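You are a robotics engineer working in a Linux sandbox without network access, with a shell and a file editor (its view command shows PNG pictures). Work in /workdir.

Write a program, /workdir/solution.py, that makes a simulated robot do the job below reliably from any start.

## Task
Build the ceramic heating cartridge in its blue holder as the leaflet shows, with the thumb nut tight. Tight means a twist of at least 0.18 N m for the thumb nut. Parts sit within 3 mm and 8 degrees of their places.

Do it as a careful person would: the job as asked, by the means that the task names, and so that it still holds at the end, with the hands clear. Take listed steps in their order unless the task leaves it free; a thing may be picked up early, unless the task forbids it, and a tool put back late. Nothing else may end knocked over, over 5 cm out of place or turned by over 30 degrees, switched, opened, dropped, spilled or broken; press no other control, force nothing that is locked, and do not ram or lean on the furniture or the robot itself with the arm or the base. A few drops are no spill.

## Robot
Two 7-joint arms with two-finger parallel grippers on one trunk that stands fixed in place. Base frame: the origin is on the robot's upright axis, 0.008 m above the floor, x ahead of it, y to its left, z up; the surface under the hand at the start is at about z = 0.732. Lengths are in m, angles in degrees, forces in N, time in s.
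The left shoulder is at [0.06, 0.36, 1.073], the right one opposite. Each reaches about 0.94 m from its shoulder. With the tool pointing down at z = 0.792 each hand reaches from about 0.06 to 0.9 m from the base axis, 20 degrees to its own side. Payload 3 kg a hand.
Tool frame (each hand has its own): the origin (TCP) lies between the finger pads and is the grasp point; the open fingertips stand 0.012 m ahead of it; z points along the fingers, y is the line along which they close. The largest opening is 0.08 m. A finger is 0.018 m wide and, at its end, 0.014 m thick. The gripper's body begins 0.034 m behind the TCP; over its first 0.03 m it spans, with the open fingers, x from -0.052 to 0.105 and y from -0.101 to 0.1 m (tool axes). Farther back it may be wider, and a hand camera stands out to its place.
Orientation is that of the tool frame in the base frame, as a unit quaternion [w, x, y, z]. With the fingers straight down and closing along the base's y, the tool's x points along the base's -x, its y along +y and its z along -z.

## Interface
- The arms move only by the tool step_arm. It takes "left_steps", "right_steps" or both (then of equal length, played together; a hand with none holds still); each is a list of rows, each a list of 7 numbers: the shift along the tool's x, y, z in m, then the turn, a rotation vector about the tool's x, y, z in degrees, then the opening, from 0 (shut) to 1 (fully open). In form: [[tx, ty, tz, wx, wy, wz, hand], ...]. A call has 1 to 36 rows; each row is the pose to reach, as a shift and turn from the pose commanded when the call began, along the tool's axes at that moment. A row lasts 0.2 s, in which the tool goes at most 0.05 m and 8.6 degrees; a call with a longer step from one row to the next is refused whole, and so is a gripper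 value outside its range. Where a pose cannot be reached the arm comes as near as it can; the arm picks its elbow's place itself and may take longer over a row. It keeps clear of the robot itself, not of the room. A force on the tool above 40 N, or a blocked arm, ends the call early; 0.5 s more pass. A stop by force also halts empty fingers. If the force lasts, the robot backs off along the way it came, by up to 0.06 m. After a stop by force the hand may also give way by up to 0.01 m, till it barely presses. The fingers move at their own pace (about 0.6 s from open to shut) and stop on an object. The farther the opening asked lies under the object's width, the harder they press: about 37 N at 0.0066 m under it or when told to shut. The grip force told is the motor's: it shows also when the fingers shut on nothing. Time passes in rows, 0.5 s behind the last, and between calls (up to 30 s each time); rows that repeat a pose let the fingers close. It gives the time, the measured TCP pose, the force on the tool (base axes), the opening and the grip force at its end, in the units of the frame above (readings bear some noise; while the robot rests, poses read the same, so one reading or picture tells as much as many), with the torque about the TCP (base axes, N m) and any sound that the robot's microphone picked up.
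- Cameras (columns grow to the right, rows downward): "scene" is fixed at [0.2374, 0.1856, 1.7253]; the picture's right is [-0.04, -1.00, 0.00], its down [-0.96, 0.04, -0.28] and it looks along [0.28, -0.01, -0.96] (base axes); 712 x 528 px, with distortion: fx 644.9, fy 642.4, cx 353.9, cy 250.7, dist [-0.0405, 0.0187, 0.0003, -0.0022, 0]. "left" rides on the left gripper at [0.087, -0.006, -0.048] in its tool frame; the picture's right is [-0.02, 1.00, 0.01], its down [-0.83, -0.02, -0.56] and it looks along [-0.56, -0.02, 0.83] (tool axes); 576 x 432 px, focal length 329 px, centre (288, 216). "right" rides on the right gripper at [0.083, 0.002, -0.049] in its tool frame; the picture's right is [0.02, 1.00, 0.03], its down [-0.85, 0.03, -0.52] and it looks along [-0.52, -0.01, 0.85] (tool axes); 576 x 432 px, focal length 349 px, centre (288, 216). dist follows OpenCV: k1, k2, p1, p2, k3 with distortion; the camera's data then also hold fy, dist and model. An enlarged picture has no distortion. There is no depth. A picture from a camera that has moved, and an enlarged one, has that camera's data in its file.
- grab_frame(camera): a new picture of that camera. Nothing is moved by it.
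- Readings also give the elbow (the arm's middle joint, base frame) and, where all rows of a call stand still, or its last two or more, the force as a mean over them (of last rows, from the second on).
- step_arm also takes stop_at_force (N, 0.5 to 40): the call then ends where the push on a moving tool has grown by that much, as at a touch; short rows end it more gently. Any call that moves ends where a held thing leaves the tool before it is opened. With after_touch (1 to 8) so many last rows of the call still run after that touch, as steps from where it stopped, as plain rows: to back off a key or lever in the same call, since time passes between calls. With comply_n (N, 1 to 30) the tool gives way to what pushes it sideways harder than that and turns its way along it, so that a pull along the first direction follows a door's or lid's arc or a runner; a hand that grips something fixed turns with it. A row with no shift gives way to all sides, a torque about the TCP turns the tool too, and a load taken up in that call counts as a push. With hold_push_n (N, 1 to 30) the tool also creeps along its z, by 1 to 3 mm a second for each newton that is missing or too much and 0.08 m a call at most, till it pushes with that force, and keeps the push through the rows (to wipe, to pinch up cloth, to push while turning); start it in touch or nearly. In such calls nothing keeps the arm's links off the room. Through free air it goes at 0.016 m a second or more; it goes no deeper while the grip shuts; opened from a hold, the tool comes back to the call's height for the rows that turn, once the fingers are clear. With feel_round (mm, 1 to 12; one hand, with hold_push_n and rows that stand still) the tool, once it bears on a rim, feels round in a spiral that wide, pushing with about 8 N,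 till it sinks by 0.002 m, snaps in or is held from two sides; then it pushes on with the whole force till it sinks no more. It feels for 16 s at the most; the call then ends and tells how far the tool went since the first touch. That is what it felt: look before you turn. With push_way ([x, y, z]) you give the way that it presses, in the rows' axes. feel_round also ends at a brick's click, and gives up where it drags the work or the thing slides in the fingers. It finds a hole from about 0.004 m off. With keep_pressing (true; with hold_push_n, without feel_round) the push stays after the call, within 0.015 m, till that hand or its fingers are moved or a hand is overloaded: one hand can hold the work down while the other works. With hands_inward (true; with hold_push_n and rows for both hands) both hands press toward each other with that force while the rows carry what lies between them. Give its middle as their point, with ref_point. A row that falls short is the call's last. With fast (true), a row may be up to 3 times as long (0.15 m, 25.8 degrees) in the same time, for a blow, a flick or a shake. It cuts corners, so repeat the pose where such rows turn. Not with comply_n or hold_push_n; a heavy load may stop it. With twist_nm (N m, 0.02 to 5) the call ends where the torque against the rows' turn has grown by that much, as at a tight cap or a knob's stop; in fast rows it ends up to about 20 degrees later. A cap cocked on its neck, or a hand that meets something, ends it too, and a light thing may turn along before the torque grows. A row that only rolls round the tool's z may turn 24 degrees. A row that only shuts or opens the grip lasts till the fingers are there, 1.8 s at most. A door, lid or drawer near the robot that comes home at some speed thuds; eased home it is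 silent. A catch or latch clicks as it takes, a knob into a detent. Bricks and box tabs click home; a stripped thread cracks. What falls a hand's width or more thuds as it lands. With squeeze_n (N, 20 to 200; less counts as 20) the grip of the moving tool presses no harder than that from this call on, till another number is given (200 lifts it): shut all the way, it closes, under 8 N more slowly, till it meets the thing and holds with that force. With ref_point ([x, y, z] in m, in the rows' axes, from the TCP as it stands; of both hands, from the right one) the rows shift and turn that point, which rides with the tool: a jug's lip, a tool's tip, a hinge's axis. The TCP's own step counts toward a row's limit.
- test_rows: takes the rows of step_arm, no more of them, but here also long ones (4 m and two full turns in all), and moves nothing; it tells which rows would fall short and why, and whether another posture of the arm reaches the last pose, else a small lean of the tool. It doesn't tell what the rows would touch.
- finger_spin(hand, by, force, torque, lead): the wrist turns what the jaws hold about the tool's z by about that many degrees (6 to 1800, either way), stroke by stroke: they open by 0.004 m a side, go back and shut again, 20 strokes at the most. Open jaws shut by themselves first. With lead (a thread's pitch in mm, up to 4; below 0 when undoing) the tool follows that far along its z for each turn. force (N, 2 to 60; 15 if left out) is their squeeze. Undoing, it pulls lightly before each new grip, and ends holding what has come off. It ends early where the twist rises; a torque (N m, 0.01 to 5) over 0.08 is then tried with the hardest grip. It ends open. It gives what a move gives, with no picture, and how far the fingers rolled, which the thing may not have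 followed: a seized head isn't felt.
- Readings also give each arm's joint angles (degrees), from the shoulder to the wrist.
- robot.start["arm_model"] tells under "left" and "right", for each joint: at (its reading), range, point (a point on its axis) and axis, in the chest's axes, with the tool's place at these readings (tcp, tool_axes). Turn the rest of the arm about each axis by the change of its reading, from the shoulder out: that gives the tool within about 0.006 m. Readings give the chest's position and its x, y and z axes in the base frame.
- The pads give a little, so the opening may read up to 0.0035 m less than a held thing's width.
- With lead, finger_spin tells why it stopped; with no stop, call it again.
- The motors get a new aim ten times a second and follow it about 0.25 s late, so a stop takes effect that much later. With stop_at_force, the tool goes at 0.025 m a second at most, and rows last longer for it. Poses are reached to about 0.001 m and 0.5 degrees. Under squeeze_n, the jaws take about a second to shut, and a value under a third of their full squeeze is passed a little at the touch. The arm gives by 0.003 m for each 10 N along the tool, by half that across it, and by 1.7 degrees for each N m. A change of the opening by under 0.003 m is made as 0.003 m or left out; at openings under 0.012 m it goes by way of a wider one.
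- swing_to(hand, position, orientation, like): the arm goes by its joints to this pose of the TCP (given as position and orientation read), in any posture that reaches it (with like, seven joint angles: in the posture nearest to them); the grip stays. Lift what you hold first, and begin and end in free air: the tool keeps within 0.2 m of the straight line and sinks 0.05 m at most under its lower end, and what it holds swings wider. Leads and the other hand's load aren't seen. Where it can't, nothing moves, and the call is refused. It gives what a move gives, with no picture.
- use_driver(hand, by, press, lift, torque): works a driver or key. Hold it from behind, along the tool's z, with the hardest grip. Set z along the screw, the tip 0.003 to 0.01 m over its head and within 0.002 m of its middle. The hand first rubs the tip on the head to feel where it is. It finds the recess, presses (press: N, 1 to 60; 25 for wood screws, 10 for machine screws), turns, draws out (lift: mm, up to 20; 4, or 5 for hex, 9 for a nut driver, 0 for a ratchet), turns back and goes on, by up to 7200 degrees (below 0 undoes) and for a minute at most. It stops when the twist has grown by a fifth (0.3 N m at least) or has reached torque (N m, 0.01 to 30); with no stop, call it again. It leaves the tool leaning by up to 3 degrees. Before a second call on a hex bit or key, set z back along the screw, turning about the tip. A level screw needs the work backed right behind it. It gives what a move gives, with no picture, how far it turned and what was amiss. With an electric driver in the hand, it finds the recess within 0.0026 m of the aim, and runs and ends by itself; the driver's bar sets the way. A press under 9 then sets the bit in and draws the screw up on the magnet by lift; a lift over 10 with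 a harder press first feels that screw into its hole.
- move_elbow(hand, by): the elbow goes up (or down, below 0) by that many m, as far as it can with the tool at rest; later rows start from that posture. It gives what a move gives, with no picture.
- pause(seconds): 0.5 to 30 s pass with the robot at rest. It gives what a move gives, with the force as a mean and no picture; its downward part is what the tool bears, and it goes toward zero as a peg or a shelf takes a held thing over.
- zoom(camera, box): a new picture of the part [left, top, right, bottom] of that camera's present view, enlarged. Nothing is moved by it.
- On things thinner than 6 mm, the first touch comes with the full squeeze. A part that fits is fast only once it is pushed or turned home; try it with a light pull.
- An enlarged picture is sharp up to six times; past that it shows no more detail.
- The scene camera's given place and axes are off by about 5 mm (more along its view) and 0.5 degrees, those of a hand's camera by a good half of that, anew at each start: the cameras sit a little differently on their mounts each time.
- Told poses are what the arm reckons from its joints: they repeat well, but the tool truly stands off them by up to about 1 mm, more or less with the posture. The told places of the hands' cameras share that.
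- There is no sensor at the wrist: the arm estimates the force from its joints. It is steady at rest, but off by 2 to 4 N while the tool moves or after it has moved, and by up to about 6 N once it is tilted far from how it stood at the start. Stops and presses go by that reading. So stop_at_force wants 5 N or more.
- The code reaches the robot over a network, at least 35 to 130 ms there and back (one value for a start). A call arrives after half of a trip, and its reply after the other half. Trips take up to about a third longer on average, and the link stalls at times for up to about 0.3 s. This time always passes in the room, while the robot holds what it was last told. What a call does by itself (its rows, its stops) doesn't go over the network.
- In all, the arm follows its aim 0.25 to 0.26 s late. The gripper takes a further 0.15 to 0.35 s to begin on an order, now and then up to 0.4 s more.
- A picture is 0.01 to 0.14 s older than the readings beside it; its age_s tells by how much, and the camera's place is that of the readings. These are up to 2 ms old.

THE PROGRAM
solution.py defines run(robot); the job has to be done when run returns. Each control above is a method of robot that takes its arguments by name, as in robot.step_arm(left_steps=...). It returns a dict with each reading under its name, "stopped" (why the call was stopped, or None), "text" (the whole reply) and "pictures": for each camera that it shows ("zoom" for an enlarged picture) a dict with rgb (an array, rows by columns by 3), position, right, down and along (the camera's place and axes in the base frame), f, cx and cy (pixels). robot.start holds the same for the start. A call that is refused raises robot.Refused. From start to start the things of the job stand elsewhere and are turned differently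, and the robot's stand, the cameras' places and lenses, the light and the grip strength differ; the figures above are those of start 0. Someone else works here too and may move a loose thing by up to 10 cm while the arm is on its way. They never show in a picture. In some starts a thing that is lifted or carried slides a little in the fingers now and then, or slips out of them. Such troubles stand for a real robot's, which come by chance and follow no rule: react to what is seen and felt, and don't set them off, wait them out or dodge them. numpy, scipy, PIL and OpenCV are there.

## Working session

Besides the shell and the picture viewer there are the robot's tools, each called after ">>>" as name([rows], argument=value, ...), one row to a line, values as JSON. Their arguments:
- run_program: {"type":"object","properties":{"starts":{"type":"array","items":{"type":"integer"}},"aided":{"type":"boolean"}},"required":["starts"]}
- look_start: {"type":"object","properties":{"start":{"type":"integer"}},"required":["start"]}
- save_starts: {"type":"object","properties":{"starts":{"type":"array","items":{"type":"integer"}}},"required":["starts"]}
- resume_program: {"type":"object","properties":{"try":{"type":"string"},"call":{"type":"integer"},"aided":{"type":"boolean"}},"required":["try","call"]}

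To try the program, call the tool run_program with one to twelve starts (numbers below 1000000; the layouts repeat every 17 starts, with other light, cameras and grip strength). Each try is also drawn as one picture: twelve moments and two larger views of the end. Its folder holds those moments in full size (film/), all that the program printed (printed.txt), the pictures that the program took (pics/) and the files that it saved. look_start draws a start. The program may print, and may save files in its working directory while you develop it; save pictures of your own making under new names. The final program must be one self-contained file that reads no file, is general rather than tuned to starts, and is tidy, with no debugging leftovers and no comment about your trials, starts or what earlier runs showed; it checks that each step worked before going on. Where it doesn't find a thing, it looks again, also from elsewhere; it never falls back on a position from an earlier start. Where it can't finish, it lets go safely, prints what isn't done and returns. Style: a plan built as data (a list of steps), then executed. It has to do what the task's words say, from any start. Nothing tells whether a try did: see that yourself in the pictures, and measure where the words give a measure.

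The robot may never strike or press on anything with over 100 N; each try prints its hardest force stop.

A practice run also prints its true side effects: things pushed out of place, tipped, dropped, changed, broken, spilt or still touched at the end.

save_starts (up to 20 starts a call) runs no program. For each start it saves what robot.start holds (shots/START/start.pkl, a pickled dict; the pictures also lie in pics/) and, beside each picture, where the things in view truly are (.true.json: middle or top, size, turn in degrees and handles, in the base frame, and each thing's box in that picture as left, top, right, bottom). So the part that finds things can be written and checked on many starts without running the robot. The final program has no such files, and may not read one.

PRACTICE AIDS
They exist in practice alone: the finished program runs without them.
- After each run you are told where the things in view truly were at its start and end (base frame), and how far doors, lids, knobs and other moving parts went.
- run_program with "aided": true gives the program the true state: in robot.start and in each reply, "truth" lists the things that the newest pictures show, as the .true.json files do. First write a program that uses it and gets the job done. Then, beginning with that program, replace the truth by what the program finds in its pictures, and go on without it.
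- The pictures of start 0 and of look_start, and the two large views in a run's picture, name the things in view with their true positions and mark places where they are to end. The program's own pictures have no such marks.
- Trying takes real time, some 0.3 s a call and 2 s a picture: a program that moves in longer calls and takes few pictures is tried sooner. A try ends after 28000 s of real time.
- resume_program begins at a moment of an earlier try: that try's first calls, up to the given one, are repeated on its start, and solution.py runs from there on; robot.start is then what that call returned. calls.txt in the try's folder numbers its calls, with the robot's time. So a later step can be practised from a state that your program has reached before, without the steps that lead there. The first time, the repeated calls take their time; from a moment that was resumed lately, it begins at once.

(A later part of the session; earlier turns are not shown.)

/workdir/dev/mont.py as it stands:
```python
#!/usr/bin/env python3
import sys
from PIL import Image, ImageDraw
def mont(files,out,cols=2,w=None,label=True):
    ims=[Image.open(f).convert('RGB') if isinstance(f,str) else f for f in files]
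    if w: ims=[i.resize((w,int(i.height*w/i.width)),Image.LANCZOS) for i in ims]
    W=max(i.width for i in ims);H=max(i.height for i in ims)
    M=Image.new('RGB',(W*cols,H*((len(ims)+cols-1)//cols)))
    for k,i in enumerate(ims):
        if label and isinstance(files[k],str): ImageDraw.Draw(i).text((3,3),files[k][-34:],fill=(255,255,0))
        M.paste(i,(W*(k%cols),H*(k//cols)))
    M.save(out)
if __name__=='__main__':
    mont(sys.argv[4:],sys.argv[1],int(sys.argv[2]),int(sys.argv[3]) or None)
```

```bash
cd /workdir && cat src/70_job.py; cat dev/dbg.py dev/build.sh dev/ed.py
```

```text
# ---------------------------------------------------------------- the job

class Job:
    """The steps of the job and their checks. The left arm builds; the right one fetches."""

    def __init__(self, robot, parts):
        self.bench, readings = Bench(), dict(robot.start)
        self.arm, self.helper = (Worker(robot, side, readings, self.bench) for side in ("left", "right"))
        self.arm.partner, self.helper.partner = self.helper, self.arm
        self.parts = parts

    @property
    def still_loose(self):
        return self.parts[(self.bench.head is not None) + len(self.bench.stack):]

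    # -- getting ready

    def find_holder(self):
        arm, bench = self.arm, self.bench
        self.helper.glide(self.helper.home, SURVEY_HEIGHT)
        arm.set_opening(arm.FULL_OPENING)
        for x, aside in ((500, -140), (500, -20), (520, -280), (420, -140), (600, -140), (500, -420)):
            arm.glide(np.array([x, arm.linkage.shoulder[1] + aside, SURVEY_HEIGHT, 0, 12]), SURVEY_HEIGHT)
            score, pose, scale = find_holder(arm.look())
            if score > 0.52:
                bench.holder, bench.scale = pose, scale
                return
        raise Setback("the blue holder is not in sight")

    def survey(self):
        arm, bench = self.arm, self.bench
        arm.travel(arm.vantage(bench.holder.p, SURVEY_HEIGHT, 0, 12))
        views = [arm.look(), *panorama(arm, bench.holder.p, bearing(bench.left) + np.arange(0, 360, 60)),
                 *panorama(arm, bench.holder.p - bench.left * 160 + bench.front * 80,
                           bearing(bench.left) - np.array([130, 190]))]
        self.map_bench(views)
        before = arm.mount_error
        bench.holder, scale = calibrate(arm, HOLDER, bench.holder, SURVEY_HEIGHT - 40, SURVEY_HEIGHT + 20)
        bench.set_level(bench.holder.p[2], scale)
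        for view in views:
            view.pose = view.pose @ before.inverse() @ arm.mount_error
        self.map_bench(views)

    def map_bench(self, views):
        bench = self.bench
        bench.left_edge = find_bench_edge(views, bench.holder.p, bench.left) or 300.0
        bench.front_edge = find_bench_edge(views, bench.holder.p, bench.front) or bench.UNSEEN_EDGE
        bench.fixtures = find_fixtures(views, bench)

    def find_parts(self):
        look_for(self.arm, self.still_loose)
        absent = missing(self.bench, self.still_loose)
        if absent:
            raise Setback("not in sight: " + ", ".join(shape.name for shape in absent))

    def sharpen_sight(self):
        """Calibrates the camera once more, from close by, on the ceramic piece that stands most free."""
        arm, bench = self.arm, self.bench
        tall = bench.obstacles()[bench.obstacles()[:, 2] > bench.height + 60]

        def room(thing):
            return min(apart(tall, thing.pose.p).min(), bench.from_wall(thing.pose.p) - 100,
                       820 - apart(thing.pose.p, arm.linkage.shoulder)) - 40 * thing.shape.grooves

        thing = max((thing for thing in bench.loose if thing.shape in CERAMICS), key=room)
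        try:
            thing.pose, scale = calibrate(arm, thing.shape, thing.pose, bench.height + 85, bench.height + 150)
        except Setback:
            look_for(arm, self.still_loose, thing.pose.p)
            raise
        bench.set_level(thing.pose.p[2], scale)

    # -- handling

    def take(self, shape, goal, **terms):
        """Picks up a part of this kind so that it can be brought to a goal; returns its pose there."""
        arm, bench = self.arm, self.bench
        for _ in range(6):
            if not bench.all_of(shape):
                look_for(arm, self.still_loose)
            if not bench.all_of(shape):
                raise Setback(f"no {shape.name} is in sight")
            arm.relax()
            plan = functools.partial(plan_transfer, arm, goal=goal, **terms)
            transfer = plan(bench.all_of(shape))
            if transfer is None and self.bring_nearer(bench.all_of(shape)):
                continue
            transfer = transfer or plan(bench.all_of(shape), most_fall=ROD_TOP)
            if transfer is None:
                raise Setback(f"neither hand can get at the {shape.name}")
            if transfer := self.pick_up(arm, transfer, plan):
                return Pose(goal.p, transfer.thing.pose.turned(UP * transfer.turn).R)
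        raise Setback(f"the {shape.name} could not be picked up")

    def pick_up(self, arm, transfer, plan):
        """Hovers over a thing, looks again, takes it and lifts it. Returns the transfer as made, or None."""
        bench, thing = self.bench, transfer.thing
        shape = thing.shape
        arm.opening = approach_opening(shape, bench.scale)
        for _ in range(3):
            arm.travel(transfer.grasp + RISE * HOVER)
            expected = thing.pose
            if not self.confirm(arm, thing) or thing.shape is not shape:
                if missing(bench, self.still_loose):
                    look_for(arm, self.still_loose, expected.p)
                return None
            grasp = transfer.grasp + np.append(thing.pose.p - expected.p, [0, 0])
            room = arm.room_for_hand(grasp[None], arm.opening, bench.obstacles(but=thing.pose.p))[0]
            turned = abs(wrap(thing.pose.yaw - expected.yaw, 180)) if shape in (HEAD, *CERAMICS) else 0
            if apart(thing.pose.p, expected.p) < 6 and turned < 6 and room > 1.5:
                break
            transfer = plan([thing])
            if transfer is None:
                return None
        else:
            return None
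        if arm.move(Pose.of(grasp + RISE * 24), 12) or arm.move(Pose.of(grasp), 5, stop_at_force=8):
            if arm.pose.p[2] > grasp[2] + 2:
                raise Setback(f"the fingers met something beside the {shape.name}")
        arm.set_opening(0)
        arm.load, arm.grip = thing, arm.pose.inverse() @ thing.pose
        bench.loose.remove(thing)
        self.check_grip(arm, ON_TABLE)
        thing.pose = arm.held
        arm.move(arm.aim.shifted(UP * HOVER), 12)
        self.check_load(arm)
        return transfer

    def confirm(self, arm, thing):
        """Looks at a thing from close by, and at what stands round it."""
        bench = self.bench
        scan(arm, arm.look(), thing.pose.p)
        if thing not in bench.loose:
            return False
        if thing.shape is HEAD:
            block = measure(arm, HEAD_BLOCK, thing.pose, ON_TABLE, 10, range(-45, 45, 5))[0]
            views = head_views(arm, block)
            pose, support = max((fit(views, HEAD, block.turned(UP * turn), bench.scale, ON_TABLE) for turn in (0, 90)),
                                key=lambda result: result[1])
        else:
            pose, support = measure(arm, thing.shape, thing.pose, ON_TABLE, 3)
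        if support < 0.4 or abs(pose.p[2] - bench.height) > 2.5:
            bench.loose.remove(thing)
            return False
        thing.pose = pose.at_height(bench.height)
        return True

    def check_load(self, arm):
        shape = arm.load.shape
        if arm.width < (1.2 * ROD_RADIUS if shape is HEAD else 1.5 * shape.radius):
            arm.load = None
            raise Setback(f"the {shape.name} is not in the fingers")

    def check_grip(self, arm, freedom):
        """Sees how the thing lies in the fingers."""
        self.check_load(arm)
        shape = arm.load.shape
        if shape is HEAD:
            pose, support = measure_head(arm, arm.held, freedom)
        else:
            pose, support = measure(arm, shape, arm.held, freedom, 8)
        if support < 0.45:
            raise Setback(f"the {shape.name} does not lie in the fingers as it should")
        arm.grip = arm.pose.inverse() @ pose

    def put_down(self, arm, pose):
        """Stands the held thing on the bench."""
        thing, stance = arm.load, (pose @ arm.grip.inverse()).stance
        arm.travel(stance + RISE * HOVER)
        self.check_load(arm)
        arm.move(Pose.of(stance + RISE * 12), 12)
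        arm.move(Pose.of(stance - RISE * 1.5), 2, stop_at_force=6)
        thing.pose = pose
        self.bench.loose.append(thing)
        self.let_go(arm)
        arm.move(arm.aim.shifted(UP * HOVER), 12)

    def let_go(self, arm):
        arm.set_opening(approach_opening(arm.load.shape, self.bench.scale))
        arm.load = None

    def bring_nearer(self, things):
        """Moves one of the things to where the left hand can take it as it needs to; tells whether there is a way."""
        for arm in (self.arm, self.helper):
            if arm is self.helper:
                self.arm.travel(self.arm.home)
            for place in free_places(self.bench, {arm, self.arm})[:6]:
                plan = functools.partial(plan_transfer, arm, goal=Pose(place), keyed=False,
                                         leans=LEANS[things[0].shape is HEAD:])
                transfer = plan(things)
                if transfer is None:
                    continue
                if not arm.calibrated:
                    thing = transfer.thing
                    calibrate(arm, thing.shape, thing.pose, self.bench.height + 100, self.bench.height + 160)
                    transfer = plan([thing])
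                if transfer := transfer and self.pick_up(arm, transfer, plan):
                    self.put_down(arm, Pose(place, transfer.thing.pose.turned(UP * transfer.turn).R))
                self.helper.travel(self.helper.home)
                return True
        return False

    def bring(self, pose, pace, **options):
        """Moves the held thing straight to a pose."""
        return self.arm.move(pose @ self.arm.grip.inverse(), pace, **options)

    def lower(self, pose, pace):
        """Lowers the held thing till it bears on something; tells whether it got to the pose."""
        at_rest = self.arm.force[2]
        for _ in range(4):
            height = self.arm.pose.p[2]
            if not self.bring(pose, pace, stop_at_force=6):
                return True
            if self.arm.force[2] > at_rest + 5 or height - self.arm.pose.p[2] < 2.5:
                break
        return False

    # -- building

    def seat_head(self):
        arm, bench = self.arm, self.bench
        seat = self.take(HEAD, bench.holder.shifted(UP * POCKET_FLOOR * bench.scale), keyed=True, leans=LEANS[1:])
        arm.travel((seat.shifted(UP * (HOVER - POCKET_FLOOR)) @ arm.grip.inverse()).stance, height=arm.pose.p[2])
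        for height in (24, 17):
            self.check_grip(arm, FREE)
            holder, support = measure(arm, HOLDER, bench.holder, ON_TABLE, 0)
            seat = aligned((holder if support > 0.25 else bench.holder).at_height(seat.p[2]), arm.held)
            self.bring(seat.shifted(UP * height), 5)
        self.bring(seat.shifted(UP * 14), 3)
        self.lower(seat.shifted(UP * -3), 2)
        if arm.held.p[2] > seat.p[2] + 4:
            raise Setback("the terminal head caught on the pocket's rim")
        self.let_go(arm)
        bench.head = seat
        arm.rise()

    def thread(self, shape):
        """Leads a part down the rod, as far as the hand can follow it, and lets it go."""
        arm, bench = self.arm, self.bench
        self.take_to_rod(shape)
        self.let_go(arm)
        bench.stack.append(shape)
        arm.rise()

    def take_to_rod(self, shape):
        arm, bench = self.arm, self.bench
        tip = self.take(shape, bench.head.shifted(UP * ROD_TOP * bench.scale), keyed=shape.pin_holes,
                        leans=LEANS, onto_rod=True)
        arm.travel(sighting_stance((tip @ arm.grip.inverse()).stance, bench), touching=tip.p)
        for _ in range(4):
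            self.check_grip(arm, FREE)
            self.sight_rod()
            tip = bench.head.shifted(UP * ROD_TOP * bench.scale)
            tip = aligned(tip, arm.held) if shape.pin_holes else Pose(tip.p, rotation(UP * arm.held.yaw))
            for height in (12, 6, 2):
                self.bring(tip.shifted(UP * height), 10)
            depth = min(guided_depth(arm.grip, bench.scale), bench.bare_rod + 1)
            if self.lower(tip.shifted(UP * -6), 2):
                self.lower(tip.shifted(UP * -depth), 3)
            reached = tip.p[2] - arm.held.p[2]
            if reached > (4 if shape is NUT else min(depth - 4, (ROD_TOP - PIN_TOP) * bench.scale + 7)):
                return
            arm.move(arm.aim.at_height(bench.travel_height - 6), 5)
            arm.move(Pose.of(sighting_stance((tip @ arm.grip.inverse()).stance, bench)), 12)
        raise Setback(f"the {shape.name} would not go down the rod")

    def sight_rod(self):
        arm, bench = self.arm, self.bench
        shape = replace(ROD_TIP, foot=max(ROD_TIP.foot, bench.stack_top / bench.scale + 1))
        view = arm.look(bench.head.place(np.outer([ROD_TIP.foot + 5, ROD_TOP], UP) * bench.scale), 16)
        pose, support = fit([view], shape, search(view, shape, bench.head, bench.scale, 3, grid=0.25), bench.scale, UPRIGHT)
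        if support > 0.3:
            bench.head = pose.at_height(bench.head.p[2])

    def find_top_part(self, raised=0.0):
        """The pose of the part last put on, if it is seen in its place or at most so far above it."""
        arm, bench = self.arm, self.bench
        shape, place = bench.built()[-1]
        face = place.place(UP * shape.face * bench.scale)
        others = [arm.vantage(face, bench.travel_height, yaw, lean) for yaw, lean in zip(range(0, 360, 72), (0, 20) * 3)]
        for _ in itertools.chain([arm.pose], arm.tour(others)):
            for guess in {0, raised / 2, raised}:
                guess = place.shifted(UP * guess)
                pose, support = (measure_head(arm, guess, FREE) if shape is HEAD
                                 else measure(arm, shape, guess, LEVEL, 2))
                if support > 0.42 and apart(pose.p, place.p) < 3 and -2.5 < pose.p[2] - place.p[2] < raised + 2.5:
                    return pose
        return None

    def check_top_part(self):
        bench = self.bench
        shape = bench.built()[-1][0]
        if self.find_top_part(NUT_TRAVEL * (shape is NUT)):
            return
        look_for(self.arm, [shape, *self.still_loose], bench.holder.p)
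        if shape in missing(bench, [shape, *self.still_loose]):
            raise DeadEnd(f"the {shape.name} is seen neither in its place nor on the bench")
        if shape is HEAD:
            bench.head = None
        else:
            bench.stack.pop()
        raise Setback(f"the {shape.name} has come down beside its place")

    def spin_nut(self, by, torque):
        """Turns the nut from a grip that is centred on it; tells whether the twist stopped the turning."""
        arm, bench = self.arm, self.bench
        arm.relax()
        nut = self.find_top_part(NUT_TRAVEL)
        if nut is None:
            raise Setback("the thumb nut is not seen on the rod")
        arm.opening = approach_opening(NUT, bench.scale)
        grasp = np.array([*nut.place(UP * (NUT.height * bench.scale - 1)), arm.pose.yaw, 0])
        arm.travel(grasp + RISE * 20, touching=nut.p)
        if arm.move(Pose.of(grasp), 5, stop_at_force=8) and arm.pose.p[2] > grasp[2] + 2:
            raise Setback("the fingers met something beside the thumb nut")
        reply = arm.call("finger_spin", hand=arm.side, by=by, lead=THREAD_PITCH, torque=torque)
        arm.set_opening(arm.opening)
        arm.rise()
        return reply["stopped"]

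    def tighten_nut(self):
        for _ in range(5):
            if self.spin_nut(1080, PROOF_TORQUE) and self.find_top_part():
                break
        self.spin_nut(360, FINAL_TORQUE)

    def check_nut(self):
        if not self.spin_nut(30, PROOF_TORQUE) or not self.find_top_part():
            raise Setback("the thumb nut is not tight")

    def stand_clear(self):
        for arm in (self.helper, self.arm):
            arm.travel(arm.home)

    def recover(self):
        """Frees the hands after a setback, and trusts no earlier sighting of the loose parts."""
        for thing in self.bench.loose:
            thing.looks = 1
        for arm in (self.helper, self.arm):
            if not arm.load and arm.width < 30:
                arm.set_opening(40)
            arm.rise()
            if arm.load:
                self.put_aside(arm)
            if arm is self.helper and self.bench.holder:
                arm.travel(arm.home)

    def put_aside(self, arm):
        for place, turn in itertools.product(free_places(self.bench, {arm, self.arm}), (0, 90, -90, 180)):
            pose = Pose(place, rotation(UP * (arm.held.yaw + turn)))
            stance = (pose @ arm.grip.inverse()).stance
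            if arm.rehearse([(stance[None], approach_opening(arm.load.shape, self.bench.scale), None)])[0] > arm.MARGIN:
                return self.put_down(arm, pose)
        raise DeadEnd(f"there is no place to put the {arm.load.shape.name} down")


def head_views(arm, pose):
    scale = arm.bench.scale
    return [arm.look(pose.place(UP * 20), 60), arm.look(pose.place(np.outer([135, 195], UP) * scale), 18)]


def measure_head(arm, pose, freedom):
    """The pose of the terminal head, which may have shifted or swung about its tip, and the share that fits."""
    views, scale = head_views(arm, pose), arm.bench.scale
    shifted, tip = search(views[0], HEAD_BLOCK, pose, scale, 24, range(-40, 41, 5), 1.0), pose.place(UP * ROD_TOP * scale)
    swung = shifted.turned(np.degrees(np.cross(unit(pose.p - tip), unit(shifted.p - tip))))
    return max((fit(views, HEAD, guess, scale, freedom, 2.5) for guess in (pose, shifted, swung)),
               key=lambda result: result[1])


def aligned(goal, pose):
    """The goal, or the goal turned by half a turn, whichever is nearer to a pose."""
    return goal if abs(wrap(goal.yaw - pose.yaw)) < 90 else goal.turned(UP * 180)


# ======== development harness (not part of the solution)
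import pickle as _pk, time as _time, traceback as _tb, sys as _sys
from PIL import Image as _Im
np.set_printoptions(precision=2,suppress=True,linewidth=200)
Pose.__repr__=lambda s:f"<{s.p.round(2)} yaw {s.yaw:.1f} z {s.R[:2,2].round(3)}>"
_n=[0]; _log=open('log.txt','w'); _t0=_time.time()
_print=print
def dbg(*a): _print(*a,file=_log,flush=True)
def print(*a):
    if not str(a[0]).startswith('Done'): _print(*a)
    dbg('PRINT',*a,'[%.0fs]'%(_time.time()-_t0))
def overlay(view,shape,pose,scale,text=''):
    im=np.clip(view.rgb*(1.3 if view.rgb.mean()<90 else 1),0,255).astype(np.uint8)
    if shape:
        P,_=view.outline(shape,pose,scale)
        for u,s in zip(view.project(P),view.shows(P)):
            if np.abs(u).max()<5000: cv2.circle(im,tuple(np.round(u).astype(int).tolist()),1,(0,255,0) if s else (255,0,0),-1)
    cv2.putText(im,text,(4,im.shape[0]-8),0,0.6,(0,255,255),2)
    return im
_fit=fit; DBG={'fit':True}
def fit(views,shape,pose,scale,freedom,reach=1.0):
    r=_fit(views,shape,pose,scale,freedom,reach)
    if DBG['fit']:
        _n[0]+=1; f=_sys._getframe(1)
        while f.f_code.co_name in('measure','<genexpr>','<listcomp>'): f=f.f_back
        dbg(f'  fit#{_n[0]}',f.f_code.co_name,shape.name,r[0],'sup %.2f'%r[1],'moved',r[0].p-pose.p)
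        for k,v in enumerate(views):
            _Im.fromarray(overlay(v,shape,r[0],scale,f'{_n[0]} {shape.name} {r[1]:.2f}')).save(f'fit{_n[0]:03d}_{k}.jpg',quality=88)
    else: DBG['sup'].append(round(r[1],2))
    return r
_rec=recognise
def recognise(view,place,scale,*a):
    DBG['fit']=False; DBG['sup']=[]; r=_rec(view,place,scale,*a); DBG['fit']=True; _n[0]+=1
    dbg(f'  rec#{_n[0]}',place.round(),r and r[0].name,r and r[1],DBG['sup'])
    _Im.fromarray(overlay(view,*(r or (None,None)),scale,f'{_n[0]} {r and r[0].name}')).save(f'fit{_n[0]:03d}_0.jpg',quality=80)
    return r
def _wrap(name,show,owner=None):
    f=getattr(owner,name) if owner else globals()[name]
    def g(*a,**k):
        t=_time.time(); r=f(*a,**k); dbg(' ',name.upper(),show(r,*a),'(%.1fs)'%(_time.time()-t)); return r
    setattr(owner,name,g) if owner else globals().__setitem__(name,g)
_wrap('calibrate',lambda r,arm,*a:(r,arm.mount_error.p,rotation_vector(arm.mount_error.R)))
_wrap('find_holder',lambda r,*a:r)
_wrap('find_bench_edge',lambda r,*a:r)
_wrap('plan_transfer',lambda r,arm,*a:(arm.side,r and (r.thing.shape.name,r.grasp,r.turn)))
_wrap('look_for',lambda r,arm,*a:[(t.shape.name[:5],t.looks,t.pose.p[:2].round().tolist()) for t in arm.bench.loose])
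_call=Arm.call
def _c(self,control,**a):
    r=_call(self,control,**a); s=self.side
    ex=[l for l in r['text'].split('\n') if not l.startswith(('left_','right_','time_s','chest','left joints','right joints'))]
    o={k:v for k,v in a.items() if not k.endswith('_steps') and k not in('position','orientation','like','hand')}
    dbg(f"#{self.robot.count} t={r.get('time_s')} {s[0]} {control} n={len(a.get(s+'_steps',[]))} {o or ''} p={self.pose.p} yaw {self.pose.yaw:.1f} lean {self.pose.lean:.1f} w={self.width:.1f} F={self.force} q={self.joints.round(0).astype(int)}",(r['stopped'] or '')[:110],[e for e in ex if e!=r['stopped']] or '')
    return r
Arm.call=_c
class _Counted:
    def __init__(s,robot): s.r=robot; s.count=0; s.start=robot.start; s.Refused=robot.Refused
    def __getattr__(s,name):
        def g(**k):
            s.count+=1; r=getattr(s.r,name)(**k)
            if 'truth' in r and name in('zoom','grab_frame'): DBG['truth']=r['truth']
            return r
        return g
_init=Job.__init__
def _i(self,*a): _init(self,*a); DBG['job']=self
Job.__init__=_i
_run=run
def run(robot):
    try: _run(_Counted(robot))
    except Exception: print(_tb.format_exc())
    j=DBG['job']; P=lambda p:p and (p.p,p.R); b=j.bench
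    _pk.dump(dict(height=b.height,scale=b.scale,holder=P(b.holder),head=P(b.head),edges=(b.left_edge,b.front_edge),fixtures=b.fixtures,loose=[(t.shape.name,P(t.pose)) for t in b.loose],stack=[s.name for s in b.stack],readings={k:v for k,v in j.arm.readings.items() if k!='pictures'},mount=[(P(a.told_mount),P(a.mount_error)) for a in (j.arm,j.helper)]),open('state.pkl','wb'))
#!/bin/bash
cd /workdir; if [ "$1" = final ]; then cat src/*.py > solution.py; else cat src/*.py dev/dbg.py $@ > solution.py; fi; python3 -m py_compile solution.py && wc -l solution.py
import glob
def sub(f,a,b):
    f=glob.glob(f'/workdir/src/{f}*.py')[0] if f[0].isdigit() else '/workdir/'+f
    s=open(f).read(); assert s.count(a)==1,(f,s.count(a),a[:60]); open(f,'w').write(s.replace(a,b))
def span(f,a,z,b):
    f=glob.glob(f'/workdir/src/{f}*.py')[0]
    s=open(f).read(); assert s.count(a)==1,(f,s.count(a),a); i=s.index(a); j=s.index(z,i+1) if z else len(s); open(f,'w').write(s[:i]+b+s[j:])
```

```bash
cd /workdir && ls dev runs | head -120; cat dev/t4.py; cat dev/evrec.py; cat dev/lib.py
```

```text
dev:
build.sh
dbg.py
ed.py
evrec.py
lib.py
lib0.py
m1.py
m2.py
m3.py
m4.py
map.py
mkset.py
mock.py
mont.py
t1.py
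t2.py
t3.py
t4.py
tr.sh
v0.py

runs:
002_start10
003_start10
005_start0
006_start0
007_start0
008_start0
009_start1
009_start2
009_start3
009_start4
009_start5
009_start6
009_start7
009_start8
009_start9
010_start10
010_start11
010_start12
010_start13
010_start14
010_start15
010_start16
010_start17
010_start18
011_start19
011_start20
011_start21
011_start22
011_start23
011_start24
011_start25
011_start26
012_start0
013_start0
013_start1
013_start16
013_start7
014_start0
014_start1
014_start16
014_start7
015_start16
016_start16
017_start16
018_start16
019_start0
019_start1
019_start104
019_start105
019_start106
019_start107
019_start108
019_start7
020_start7
021_start0
022_start0
023_start0
024_start16

def run(robot):
    S=dict(robot.start); R=_Counted(robot); L=Arm(R,'left',S)
    def tr():
        r=robot.grab_frame(camera='left'); y=[int(t['yaw']) for t in r['truth'] if t['name'][:3] in('thu','ter')]; return (y[1]-y[0])%360
    P=L.pose
    def stroke(a,b):
        L.set_opening(34); L.move(P@Pose(R=rotation(UP*a))); L.set_opening(0); L.move(P@Pose(R=rotation(UP*b)))
    def slow(thr,op):
        L.set_opening(34); L.move(P@Pose(R=rotation(UP*-20))); L.set_opening(op); y=L.pose.yaw
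        st=L.play([P@Pose(R=rotation(UP*a)) for a in range(-17,43,3)],twist_nm=thr); return round(wrap(y-L.pose.yaw))
    print('air',[(t,slow(t,34)) for t in (.05,.05,.1,.1,.15,.15,.2,.2)])
    for k in range(2): stroke(30,-60)
    for t in (.05,.1,.15,.2,.25,.3,.35,.4,.45,.5,.6,.7,.8): print(t,[(slow(t,0),tr()) for _ in range(3)],''.join(l for l in S['text'].split('\n') if 'heard' in l))
exec(open('/workdir/dev/lib.py').read())
cv2.setNumThreads(1)
from multiprocessing import Pool
import os,collections
SET=pickle.load(open('/tmp/recset.pkl','rb'))
if not os.path.exists('/tmp/recset2.pkl'):
    OUT=pickle.load(open('/tmp/out.pkl','rb')); o=[]; rng=np.random.default_rng(0)
    for s in range(10,27):
        D=data(s); T=[(t['name'],np.array(t['centre'][:2])*1e3) for t in D['truth']]
        for k,z in enumerate(D['zoom']):
            if z[4]['name'].split()[0] in('wound','white') and k%3: continue
            p=np.r_[np.array(z[4]['centre'][:2])*1e3+rng.uniform(-8,8,2),OUT[s][0][2]]
            o.append(dict(id=f'd{s}#{k}',rec=z[:4],err=(),place=p,scale=OUT[s][2],truth=T))
    pickle.dump(o,open('/tmp/recset2.pkl','wb'))
SET+=pickle.load(open('/tmp/recset2.pkl','rb'))
def one(i):
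    c=SET[i]; v=mkview(c['rec'],Pose(*c['err'])); sup=[]; G=globals()
    def f(*a): r=FIT(*a); sup.append(round(r[1],2)); return r
    G['fit']=f; r=recognise(v,c['place'],c['scale']); G['fit']=FIT
    want=[n for n,p in c['truth'] if np.abs(p-c['place'][:2]).max()<18]
    if r:
        n,p=min(c['truth'],key=lambda t:np.hypot(*(t[1]-r[1].p[:2]))); e=np.hypot(*(p-r[1].p[:2]))
        res='ok' if n==r[0].name and e<9 else 'phantom' if e>15 else 'wrong'
    else: res='miss' if want else 'none'
    if res not in('ok','none'): Image.fromarray(overlay(v,*(r or (WASHER,Pose(c['place']))),c['scale'],f"{res} {r and r[0].name} {c['id']}")).save(f'/tmp/ev/{i:04d}.jpg')
    return res,c['id'],r and r[0].name,want,sup
FIT=fit
if __name__=='__main__':
    os.system('rm -rf /tmp/ev; mkdir /tmp/ev')
    with Pool(2) as P: R=P.map(one,range(len(SET)),8)
    print(collections.Counter(r[0] for r in R))
    for k in KINDS: print(k.name,np.percentile([max(r[4]) for r in R if r[0]=='ok' and r[2]==k.name],[0,3,10,50]))
    print('none',np.percentile([max(r[4]) for r in R if r[0] in('none','phantom')],[50,90,97,100]))
    for r in [r for r in R if r[0] not in('ok','none')][:int(sys.argv[1])]: print(*r)
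import glob,pickle,sys,time
exec(''.join(open(f).read() for f in sorted(glob.glob('/workdir/src/*.py'))))
from PIL import Image
KINDS=(HEAD,SEGMENT,END_PIECE,SPACER,NUT,WASHER)
sys.path.insert(0,'/workdir/dev')
from mont import mont
np.set_printoptions(precision=2,suppress=True,linewidth=200)
Pose.__repr__=lambda s:f"<{s.p.round(2)} yaw {s.yaw:.1f} z {s.R[:,2].round(3)}>"
def data(s): return pickle.load(open(sorted(glob.glob(f'/workdir/runs/*_start{s}/data.pkl'))[-1],'rb'))
def mkview(rec,err=None):
    pic,p,R,w=rec[:4]; v=View(pic,camera_pose(pic)@(err or Pose())); P=Pose(p,R)
    for side in (-1,1):
        inner=side*(w/2-.5)
        v.hide(P.place(np.vstack([box_corners((-10,10),(inner,inner+side*16),(-9,13)),box_corners((-12,12),(inner+side*8,inner+side*30),(-36,))])))
    return v
def overlay(view,shape,pose,scale,text='',im=None):
    if im is None: im=np.clip(view.rgb*(1.3 if view.rgb.mean()<90 else 1),0,255).astype(np.uint8)
    P,_=view.outline(shape,pose,scale)
    for u,s in zip(view.project(P),view.shows(P)):
        if np.abs(u).max()<5000: cv2.circle(im,tuple(np.round(u).astype(int).tolist()),1,(0,255,0) if s else (255,0,0),-1)
    cv2.putText(im,text,(4,im.shape[0]-8),0,0.6,(0,255,255),2)
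    return im
```

```bash
cd /workdir && for r in runs/02[2-4]*; do echo == $r; cat $r/printed.txt | cut -c1-220 | head -60; done
```

```text
== runs/022_start0
36.6 246: 0.16 0.03 w24.7 | 336: 0.04 0.1 w25.3 | 308: 0.0 0.11 w24.5 | 280: 0.12 -0.11 w25.2 | 254: 0.14 0.01 w25.3 | 226: -0.03 0.1 w25.2 | 200: 0.02 0.11 w24.5 | 173: 0.04 0.18 w24.8 | 146: 0.19 0.18 w25.3 | 130: 0.12
== runs/023_start0
air [(0.05, 60), (0.05, 60), (0.1, 9), (0.1, 60), (0.15, 60), (0.15, 60), (0.2, 60), (0.2, 60)]
0.05 [(60, 279), (3, 276), (1, 275)] 
0.1 [(19, 256), (21, 235), (9, 228)] 
0.15 [(54, 174), (4, 172), (4, 170)] 
0.2 [(11, 165), (2, 165), (40, 137)] 
0.25 [(5, 135), (5, 134), (13, 128)] 
0.3 [(17, 124), (21, 119), (5, 115)] 
0.35 [(35, 80), (4, 80), (4, 79)] 
0.4 [(4, 74), (3, 71), (4, 67)] 
0.45 [(10, 61), (11, 60), (60, 40)] 
0.5 [(4, 40), (33, 40), (60, 40)] 
0.6 [(60, 40), (60, 40), (60, 40)] 
0.7 [(60, 40), (60, 40), (60, 40)] 
0.8 [(60, 40), (34, 40), (60, 40)] 
== runs/024_start16
air [(0.05, 60), (0.05, 60), (0.1, 60), (0.1, 7), (0.15, 60), (0.15, 60), (0.2, 60), (0.2, 60)]
0.05 [(4, 225), (2, 225), (0, 224)] 
0.1 [(23, 202), (60, 144), (5, 140)] 
0.15 [(59, 87), (30, 80), (1, 76)] 
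0.2 [(1, 73), (2, 70), (5, 68)] 
0.25 [(24, 51), (41, 35), (6, 32)] 
0.3 [(8, 30), (60, 12), (60, 12)] 
0.35 [(30, 9), (60, 8), (33, 6)] 
0.4 [(60, 5), (60, 5), (60, 4)] 
0.45 [(60, 4), (60, 2), (60, 2)] 
0.5 [(60, 1), (60, 0), (60, 0)] 
0.6 [(60, 359), (60, 359), (60, 358)] 
0.7 [(60, 358), (60, 357), (59, 357)] 
0.8 [(60, 357), (60, 356), (59, 356)] 
```

```bash
cd /workdir && cat dev/mkset.py; cat dev/tr.sh; grep -n "check_grip\|PRINT Tr" runs/019_start107/log.txt | cut -c1-170 | sed -n 1,60p
```

```text
exec(open('/workdir/dev/lib.py').read())
import re,json
TR={'014_start0':"terminal head 581 374;white spacer 455 36;white spacer 549 -19;wound segment 642 276;wound segment 456 297;wound segment 594 135;wound segment 675 63;brown end piece 417 139;thick washer 763 -13;thumb nut 679 159",
'014_start1':"terminal head 487 299;white spacer 526 437;white spacer 652 352;wound segment 445 10;wound segment 585 115;wound segment 445 420;wound segment 631 146;brown end piece 588 486;thick washer 708 16;thumb nut 356 538;white spacer 471.5 127.5",
'014_start16':"terminal head 775 106;white spacer 636 204;white spacer 402 5;wound segment 600 -57;wound segment 523 101;wound segment 799 -183;wound segment 457 150;brown end piece 723 26;thick washer 507 -144;thumb nut 582 336"}
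out=[]
for r,tr in TR.items():
    T=[(' '.join(t.split()[:-2]),np.array(t.split()[-2:],float)) for t in tr.split(';')]
    d=f'/workdir/runs/{r}/'; S=pickle.load(open(d+'state.pkl','rb'))
    Z=sorted(glob.glob(d+'pics/*zoom.png'))
    def sig(f):
        a=cv2.resize(cv2.imread(f)[:400,:,2],(48,32),interpolation=cv2.INTER_AREA).astype(float).ravel(); return (a-a.mean())/a.std()
    SG=np.array([sig(f) for f in Z]); err={'l':Pose(),'r':Pose()}; last=-1
    for l in open(d+'log.txt'):
        if l.startswith('#'): side=l.split()[2]; w=float(re.search(r'w=([-\d.]+)',l)[1])
        if 'CALIBRATE' in l:
            a=[np.array(x.split(','),float) for x in re.findall(r'array\(\[(.*?)\]',l)]; err[side]=Pose(a[0],rotation(a[1]))
            if side=='l': scale=float(re.search(r'float64\((.*?)\)',l)[1]); H=float(re.search(r'<\[(.*?)\]',l)[1].split()[2])
        if 'rec#' in l:
            n=int(re.search(r'rec#(\d+)',l)[1]); p=np.array(re.search(r'\[(.*?)\]',l)[1].split(),float); p[2]=H
            c=SG@sig(d+f'fit{n:03d}_0.jpg')/SG.shape[1]; c[:last+1]=0; k=np.argmax(c>c.max()-.002); last=k
            J=json.load(open(Z[k][:-3]+'json')); J['rgb']=np.array(Image.open(Z[k]).convert('RGB'))
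            tool=camera_pose(J)@Pose(*S['mount'][side=='r'][0]).inverse()
            out.append(dict(id=f'{r}#{n}',rec=(J,tool.p,tool.R,w),err=(err[side].p,err[side].R),place=p,scale=scale,truth=T))
pickle.dump(out,open('/tmp/recset.pkl','wb')); print(len(out))
#!/bin/bash
# tr.sh run pattern before after
grep -v -E "rec#.*None None" /workdir/runs/$1/log.txt | grep -E -B${3:-6} -A${4:-0} ${5:+-m $5} "$2" | sed -E 's/np.(float|int)64//g; s/array//g; s/ +/ /g; s/q=\[[^]]*\]//; s/step_arm //; s/stopped in row ([0-9]+) \(left hand\)/STOP\1/; s/\[ /[/g; s/the commanded.*//' | cut -c1-${W:-170}
186:  fit#114 check_grip white spacer <[471.71 362.6  746.99] yaw 108.8 z [-0. -0.]> sup 0.92 moved [ 0.06 -0.09 -0.02]
188:PRINT Trouble with 'put a white spacer on the rod': the white spacer is not in the fingers [120s]
200:  fit#118 check_grip white spacer <[598.94  27.54 747.69] yaw 140.6 z [-0.  0.]> sup 1.00 moved [-0.05  0.07  0.68]
203:  fit#119 check_grip white spacer <[548.39 131.04 979.09] yaw 84.8 z [ 0.02 -0.  ]> sup 0.95 moved [-0.7  -0.12  0.19]
229:  fit#129 check_grip white spacer <[455.11 365.63 747.2 ] yaw 111.6 z [ 0. -0.]> sup 0.95 moved [ 0.16 -0.19  0.19]
232:  fit#130 check_grip white spacer <[547.83 132.84 979.14] yaw 84.4 z [0.03 0.01]> sup 0.97 moved [-0.51 -0.32 -0.16]
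253:  fit#136 check_grip wound segment <[360.18 -81.84 747.15] yaw 114.6 z [ 0. -0.]> sup 0.97 moved [-0.11 -0.01  0.14]
256:  fit#137 check_grip wound segment <[532.94 157.59 978.35] yaw 84.7 z [0.01 0.02]> sup 0.99 moved [-0.51 -0.58 -0.11]
277:  fit#144 check_grip wound segment <[566.07 360.27 746.93] yaw 36.0 z [-0. -0.]> sup 1.00 moved [-0.07  0.2  -0.08]
280:  fit#145 check_grip wound segment <[584.6  171.63 978.35] yaw 84.1 z [-0.  0.]> sup 1.00 moved [ 0.08 -0.01 -0.08]
301:  fit#153 check_grip wound segment <[565.16 -32.92 747.08] yaw 176.7 z [-0. -0.]> sup 1.00 moved [ 0.15 -0.18  0.07]
304:  fit#154 check_grip wound segment <[582.42 174.84 975.91] yaw -99.8 z [ 0.01 -0.03]> sup 0.37 moved [-0.16  0.74 -1.68]
305:PRINT Trouble with 'put a wound segment on the rod': the wound segment does not lie in the fingers as it should [248s]
324:  fit#161 check_grip wound segment <[609.25 310.95 746.94] yaw 80.3 z [ 0. -0.]> sup 0.97 moved [ 0.06 -0.14 -0.07]
327:  fit#162 check_grip wound segment <[585.2  172.58 977.64] yaw 80.1 z [-0. -0.]> sup 0.91 moved [ 0.24 -0.11 -0.2 ]
347:  fit#169 check_grip wound segment <[694.95 111.8  746.99] yaw 127.9 z [0. 0.]> sup 0.93 moved [ 0.14 -0.21 -0.02]
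350:  fit#170 check_grip wound segment <[599.01 159.71 978.08] yaw 84.4 z [-0.   -0.01]> sup 0.97 moved [ 0.3  -0.3  -0.51]
370:  fit#177 check_grip brown end piece <[734.56 377.17 747.13] yaw 29.8 z [ 0. -0.]> sup 1.00 moved [-0.25  0.24  0.12]
373:PRINT Trouble with 'put a brown end piece on the rod': the left arm was stopped on its way: stopped in row 8 (left hand): the held thing left the tool; the commanded 
377:PRINT Trouble with 'put a brown end piece on the rod': the brown end piece is not in the fingers [313s]
394:  fit#184 check_grip brown end piece <[717.05 366.28 746.87] yaw 20.4 z [-0.  0.]> sup 1.00 moved [ 0.08  0.36 -0.14]
399:  fit#185 check_grip brown end piece <[584.63 172.58 977.1 ] yaw 86.4 z [-0. -0.]> sup 1.00 moved [-7.59  3.24 -5.07]
419:  fit#192 check_grip thick washer <[660.49 -43.09 747.49] yaw -0.0 z [ 0. -0.]> sup 0.82 moved [0.56 0.13 0.48]
422:  fit#193 check_grip thick washer <[585.56 173.62 980.82] yaw 0.1 z [ 0.02 -0.01]> sup 0.87 moved [-0.88  0.68 -0.67]
442:  fit#199 check_grip thumb nut <[407.74 130.41 747.19] yaw 0.0 z [-0. -0.]> sup 0.91 moved [ 0.29 -0.06  0.18]
445:  fit#200 check_grip thumb nut <[586.85 172.7  978.27] yaw 0.0 z [ 0. -0.]> sup 0.94 moved [ 0.52 -0.31  0.28]
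490:PRINT Trouble with 'screw the thumb nut tight': the thumb nut is not tight [876s]
511:PRINT Trouble with 'screw the thumb nut tight': the thumb nut is not tight [1060s]
532:PRINT Trouble with 'screw the thumb nut tight': the thumb nut is not tight [1206s]
555:PRINT Trouble with 'screw the thumb nut tight': the thumb nut is not tight [1363s]
```

```bash
cd /workdir && python3 dev/mont.py /tmp/m.png 2 560 runs/019_start107/fit153_0.jpg runs/019_start107/fit154_0.jpg runs/019_start107/fit184_0.jpg runs/019_start107/fit185_0.jpg; sed -n 299,312p runs/019_start107/log.txt | cut -c1-200; grep -h "check_grip" runs/019*/log.txt | awk -F'moved' '{gsub(/[\[\]]/,"",$2); split($2,a," "); if (a[1]^2+a[2]^2+a[3]^2>4) print $0}' | cut -c1-170
```

```text
#252 t=304.6 l step_arm n=5 {'stop_at_force': 8} p=[565.1 -33.2 765.3] yaw -120.1 lean -0.2 w=51.5 F=[ 0.6  0.8 -0.4] q=[ 35  42   3 105  -3  33 -80]  
#253 t=306.1 l step_arm n=3  p=[565.2 -33.2 765.3] yaw -120.1 lean -0.2 w=36.5 F=[ 0.4  0.5 -0.3] q=[ 35  42   3 105  -3  33 -80]  
  fit#153 check_grip wound segment <[565.16 -32.92 747.08] yaw 176.7 z [-0. -0.]> sup 1.00 moved [ 0.15 -0.18  0.07]
#255 t=307.6 l step_arm n=4  p=[564.9 -32.5 809.9] yaw -120.1 lean -0.2 w=36.5 F=[ 1.2  0.3 -4.3] q=[ 36  37   2 106  -2  36 -81]  
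#256 t=312.6 l step_arm n=22  p=[585.2 172.4 995.8] yaw -32.8 lean -0.2 w=36.2 F=[ 1.   0.7 -2.5] q=[ 29   6  -9 122   1  51 -14]  
  fit#154 check_grip wound segment <[582.42 174.84 975.91] yaw -99.8 z [ 0.01 -0.03]> sup 0.37 moved [-0.16  0.74 -1.68]
PRINT Trouble with 'put a wound segment on the rod': the wound segment does not lie in the fingers as it should [248s]
#258 t=313.4 r step_arm n=1  p=[ 449.8 -449.2 1091.4] yaw 19.9 lean 0.2 w=80.0 F=[ 0.6  0.1 -1.8] q=[  7 -28 -18 143  -9  65 -25]  
#259 t=314.1 l step_arm n=1  p=[ 585.4  172.1 1000.8] yaw -32.8 lean -0.2 w=36.2 F=[ 1.6 -0.9 -3.7] q=[ 29   6  -9 122   1  52 -14]  
#260 t=317.7 l step_arm n=15  p=[607.8 310.8 809.9] yaw -32.9 lean -0.3 w=36.2 F=[-0.3  0.4 -0.2] q=[ 19  27 -13 127  13  27 -37]  
#261 t=318.9 l step_arm n=3  p=[609.5 311.1 777.6] yaw -32.8 lean -0.3 w=36.2 F=[-0.7  1.1 -0.8] q=[ 18  32 -11 125  14  24 -38]  
#262 t=320.5 l step_arm n=7 {'stop_at_force': 6} p=[609.4 310.7 770.4] yaw -32.8 lean 0.1 w=36.2 F=[ 0.2 -0.3  0. ] q=[ 17  32 -11 125  14  24 -38] stopped in row 6 (left hand): the force on the tool 
#263 t=321.9 l step_arm n=3  p=[609.4 310.7 770.4] yaw -32.8 lean 0.0 w=51.0 F=[ 0.3 -0.5  0.2] q=[ 17  32 -11 125  14  24 -38]  
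#264 t=323.2 l step_arm n=4  p=[608.9 310.7 814.9] yaw -32.9 lean -0.1 w=51.0 F=[-0.5 -0.2 -2.2] q=[ 19  26 -13 126  12  29 -36]  
  fit#160 check_grip wound segment <[593.64 135.77 731.74] yaw 33.8 z [ 0. -0.]> sup 0.99    3.79 -1.51  0.49
  fit#177 check_grip wound segment <[582.43 317.54 986.23] yaw 101.5 z [-0.   -0.01]> sup 0.86    1.83  0.16 -0.81
  fit#159 check_grip wound segment <[616.59 166.93 966.23] yaw 79.2 z [-0. -0.]> sup 0.91    1.3   8.19 -4.09
  fit#171 check_grip brown end piece <[616.91 166.03 973.78] yaw 80.4 z [-0.01 -0.  ]> sup 0.98    1.63 -2.34 -0.45
  fit#168 check_grip wound segment <[740.15   4.94 747.56] yaw 127.3 z [0. 0.]> sup 0.87   -1.66  1.13  0.99
  fit#196 check_grip thick washer <[676.84 184.74 747.48] yaw 0.0 z [0. 0.]> sup 0.89   3.39 2.27 0.92
  fit#197 check_grip thick washer <[614.1  169.34 973.35] yaw 0.0 z [-0.01 -0.01]> sup 0.98   4.95 1.6  1.16
  fit#209 check_grip thick washer <[613.4  169.47 975.29] yaw -0.1 z [-0.03 -0.  ]> sup 0.74   2.32 0.52 1.37
  fit#226 check_grip thumb nut <[661.06  74.2  747.91] yaw 0.0 z [-0. -0.]> sup 0.96   -0.87 -2.85  1.34
  fit#185 check_grip brown end piece <[584.63 172.58 977.1 ] yaw 86.4 z [-0. -0.]> sup 1.00   -7.59  3.24 -5.07
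  fit#163 check_grip wound segment <[554.97 331.73 969.8 ] yaw 105.0 z [-0.   -0.01]> sup 0.88    2.79  1.95 -2.02
  fit#173 check_grip wound segment <[589.51  66.86 971.04] yaw 78.2 z [ 0.04 -0.01]> sup 1.00   -1.98  0.68 -4.99
  fit#185 check_grip wound segment <[742.1  122.02 745.27] yaw 71.7 z [0. 0.]> sup 0.90   2.79 2.82 0.38
  fit#186 check_grip wound segment <[642.72  55.67 977.05] yaw 74.7 z [-0.  0.]> sup 0.85   1.41 1.51 0.18
  fit#274 check_grip thumb nut <[452.14  -9.69 745.81] yaw 0.0 z [0. 0.]> sup 0.94   2.03 0.68 0.93
```

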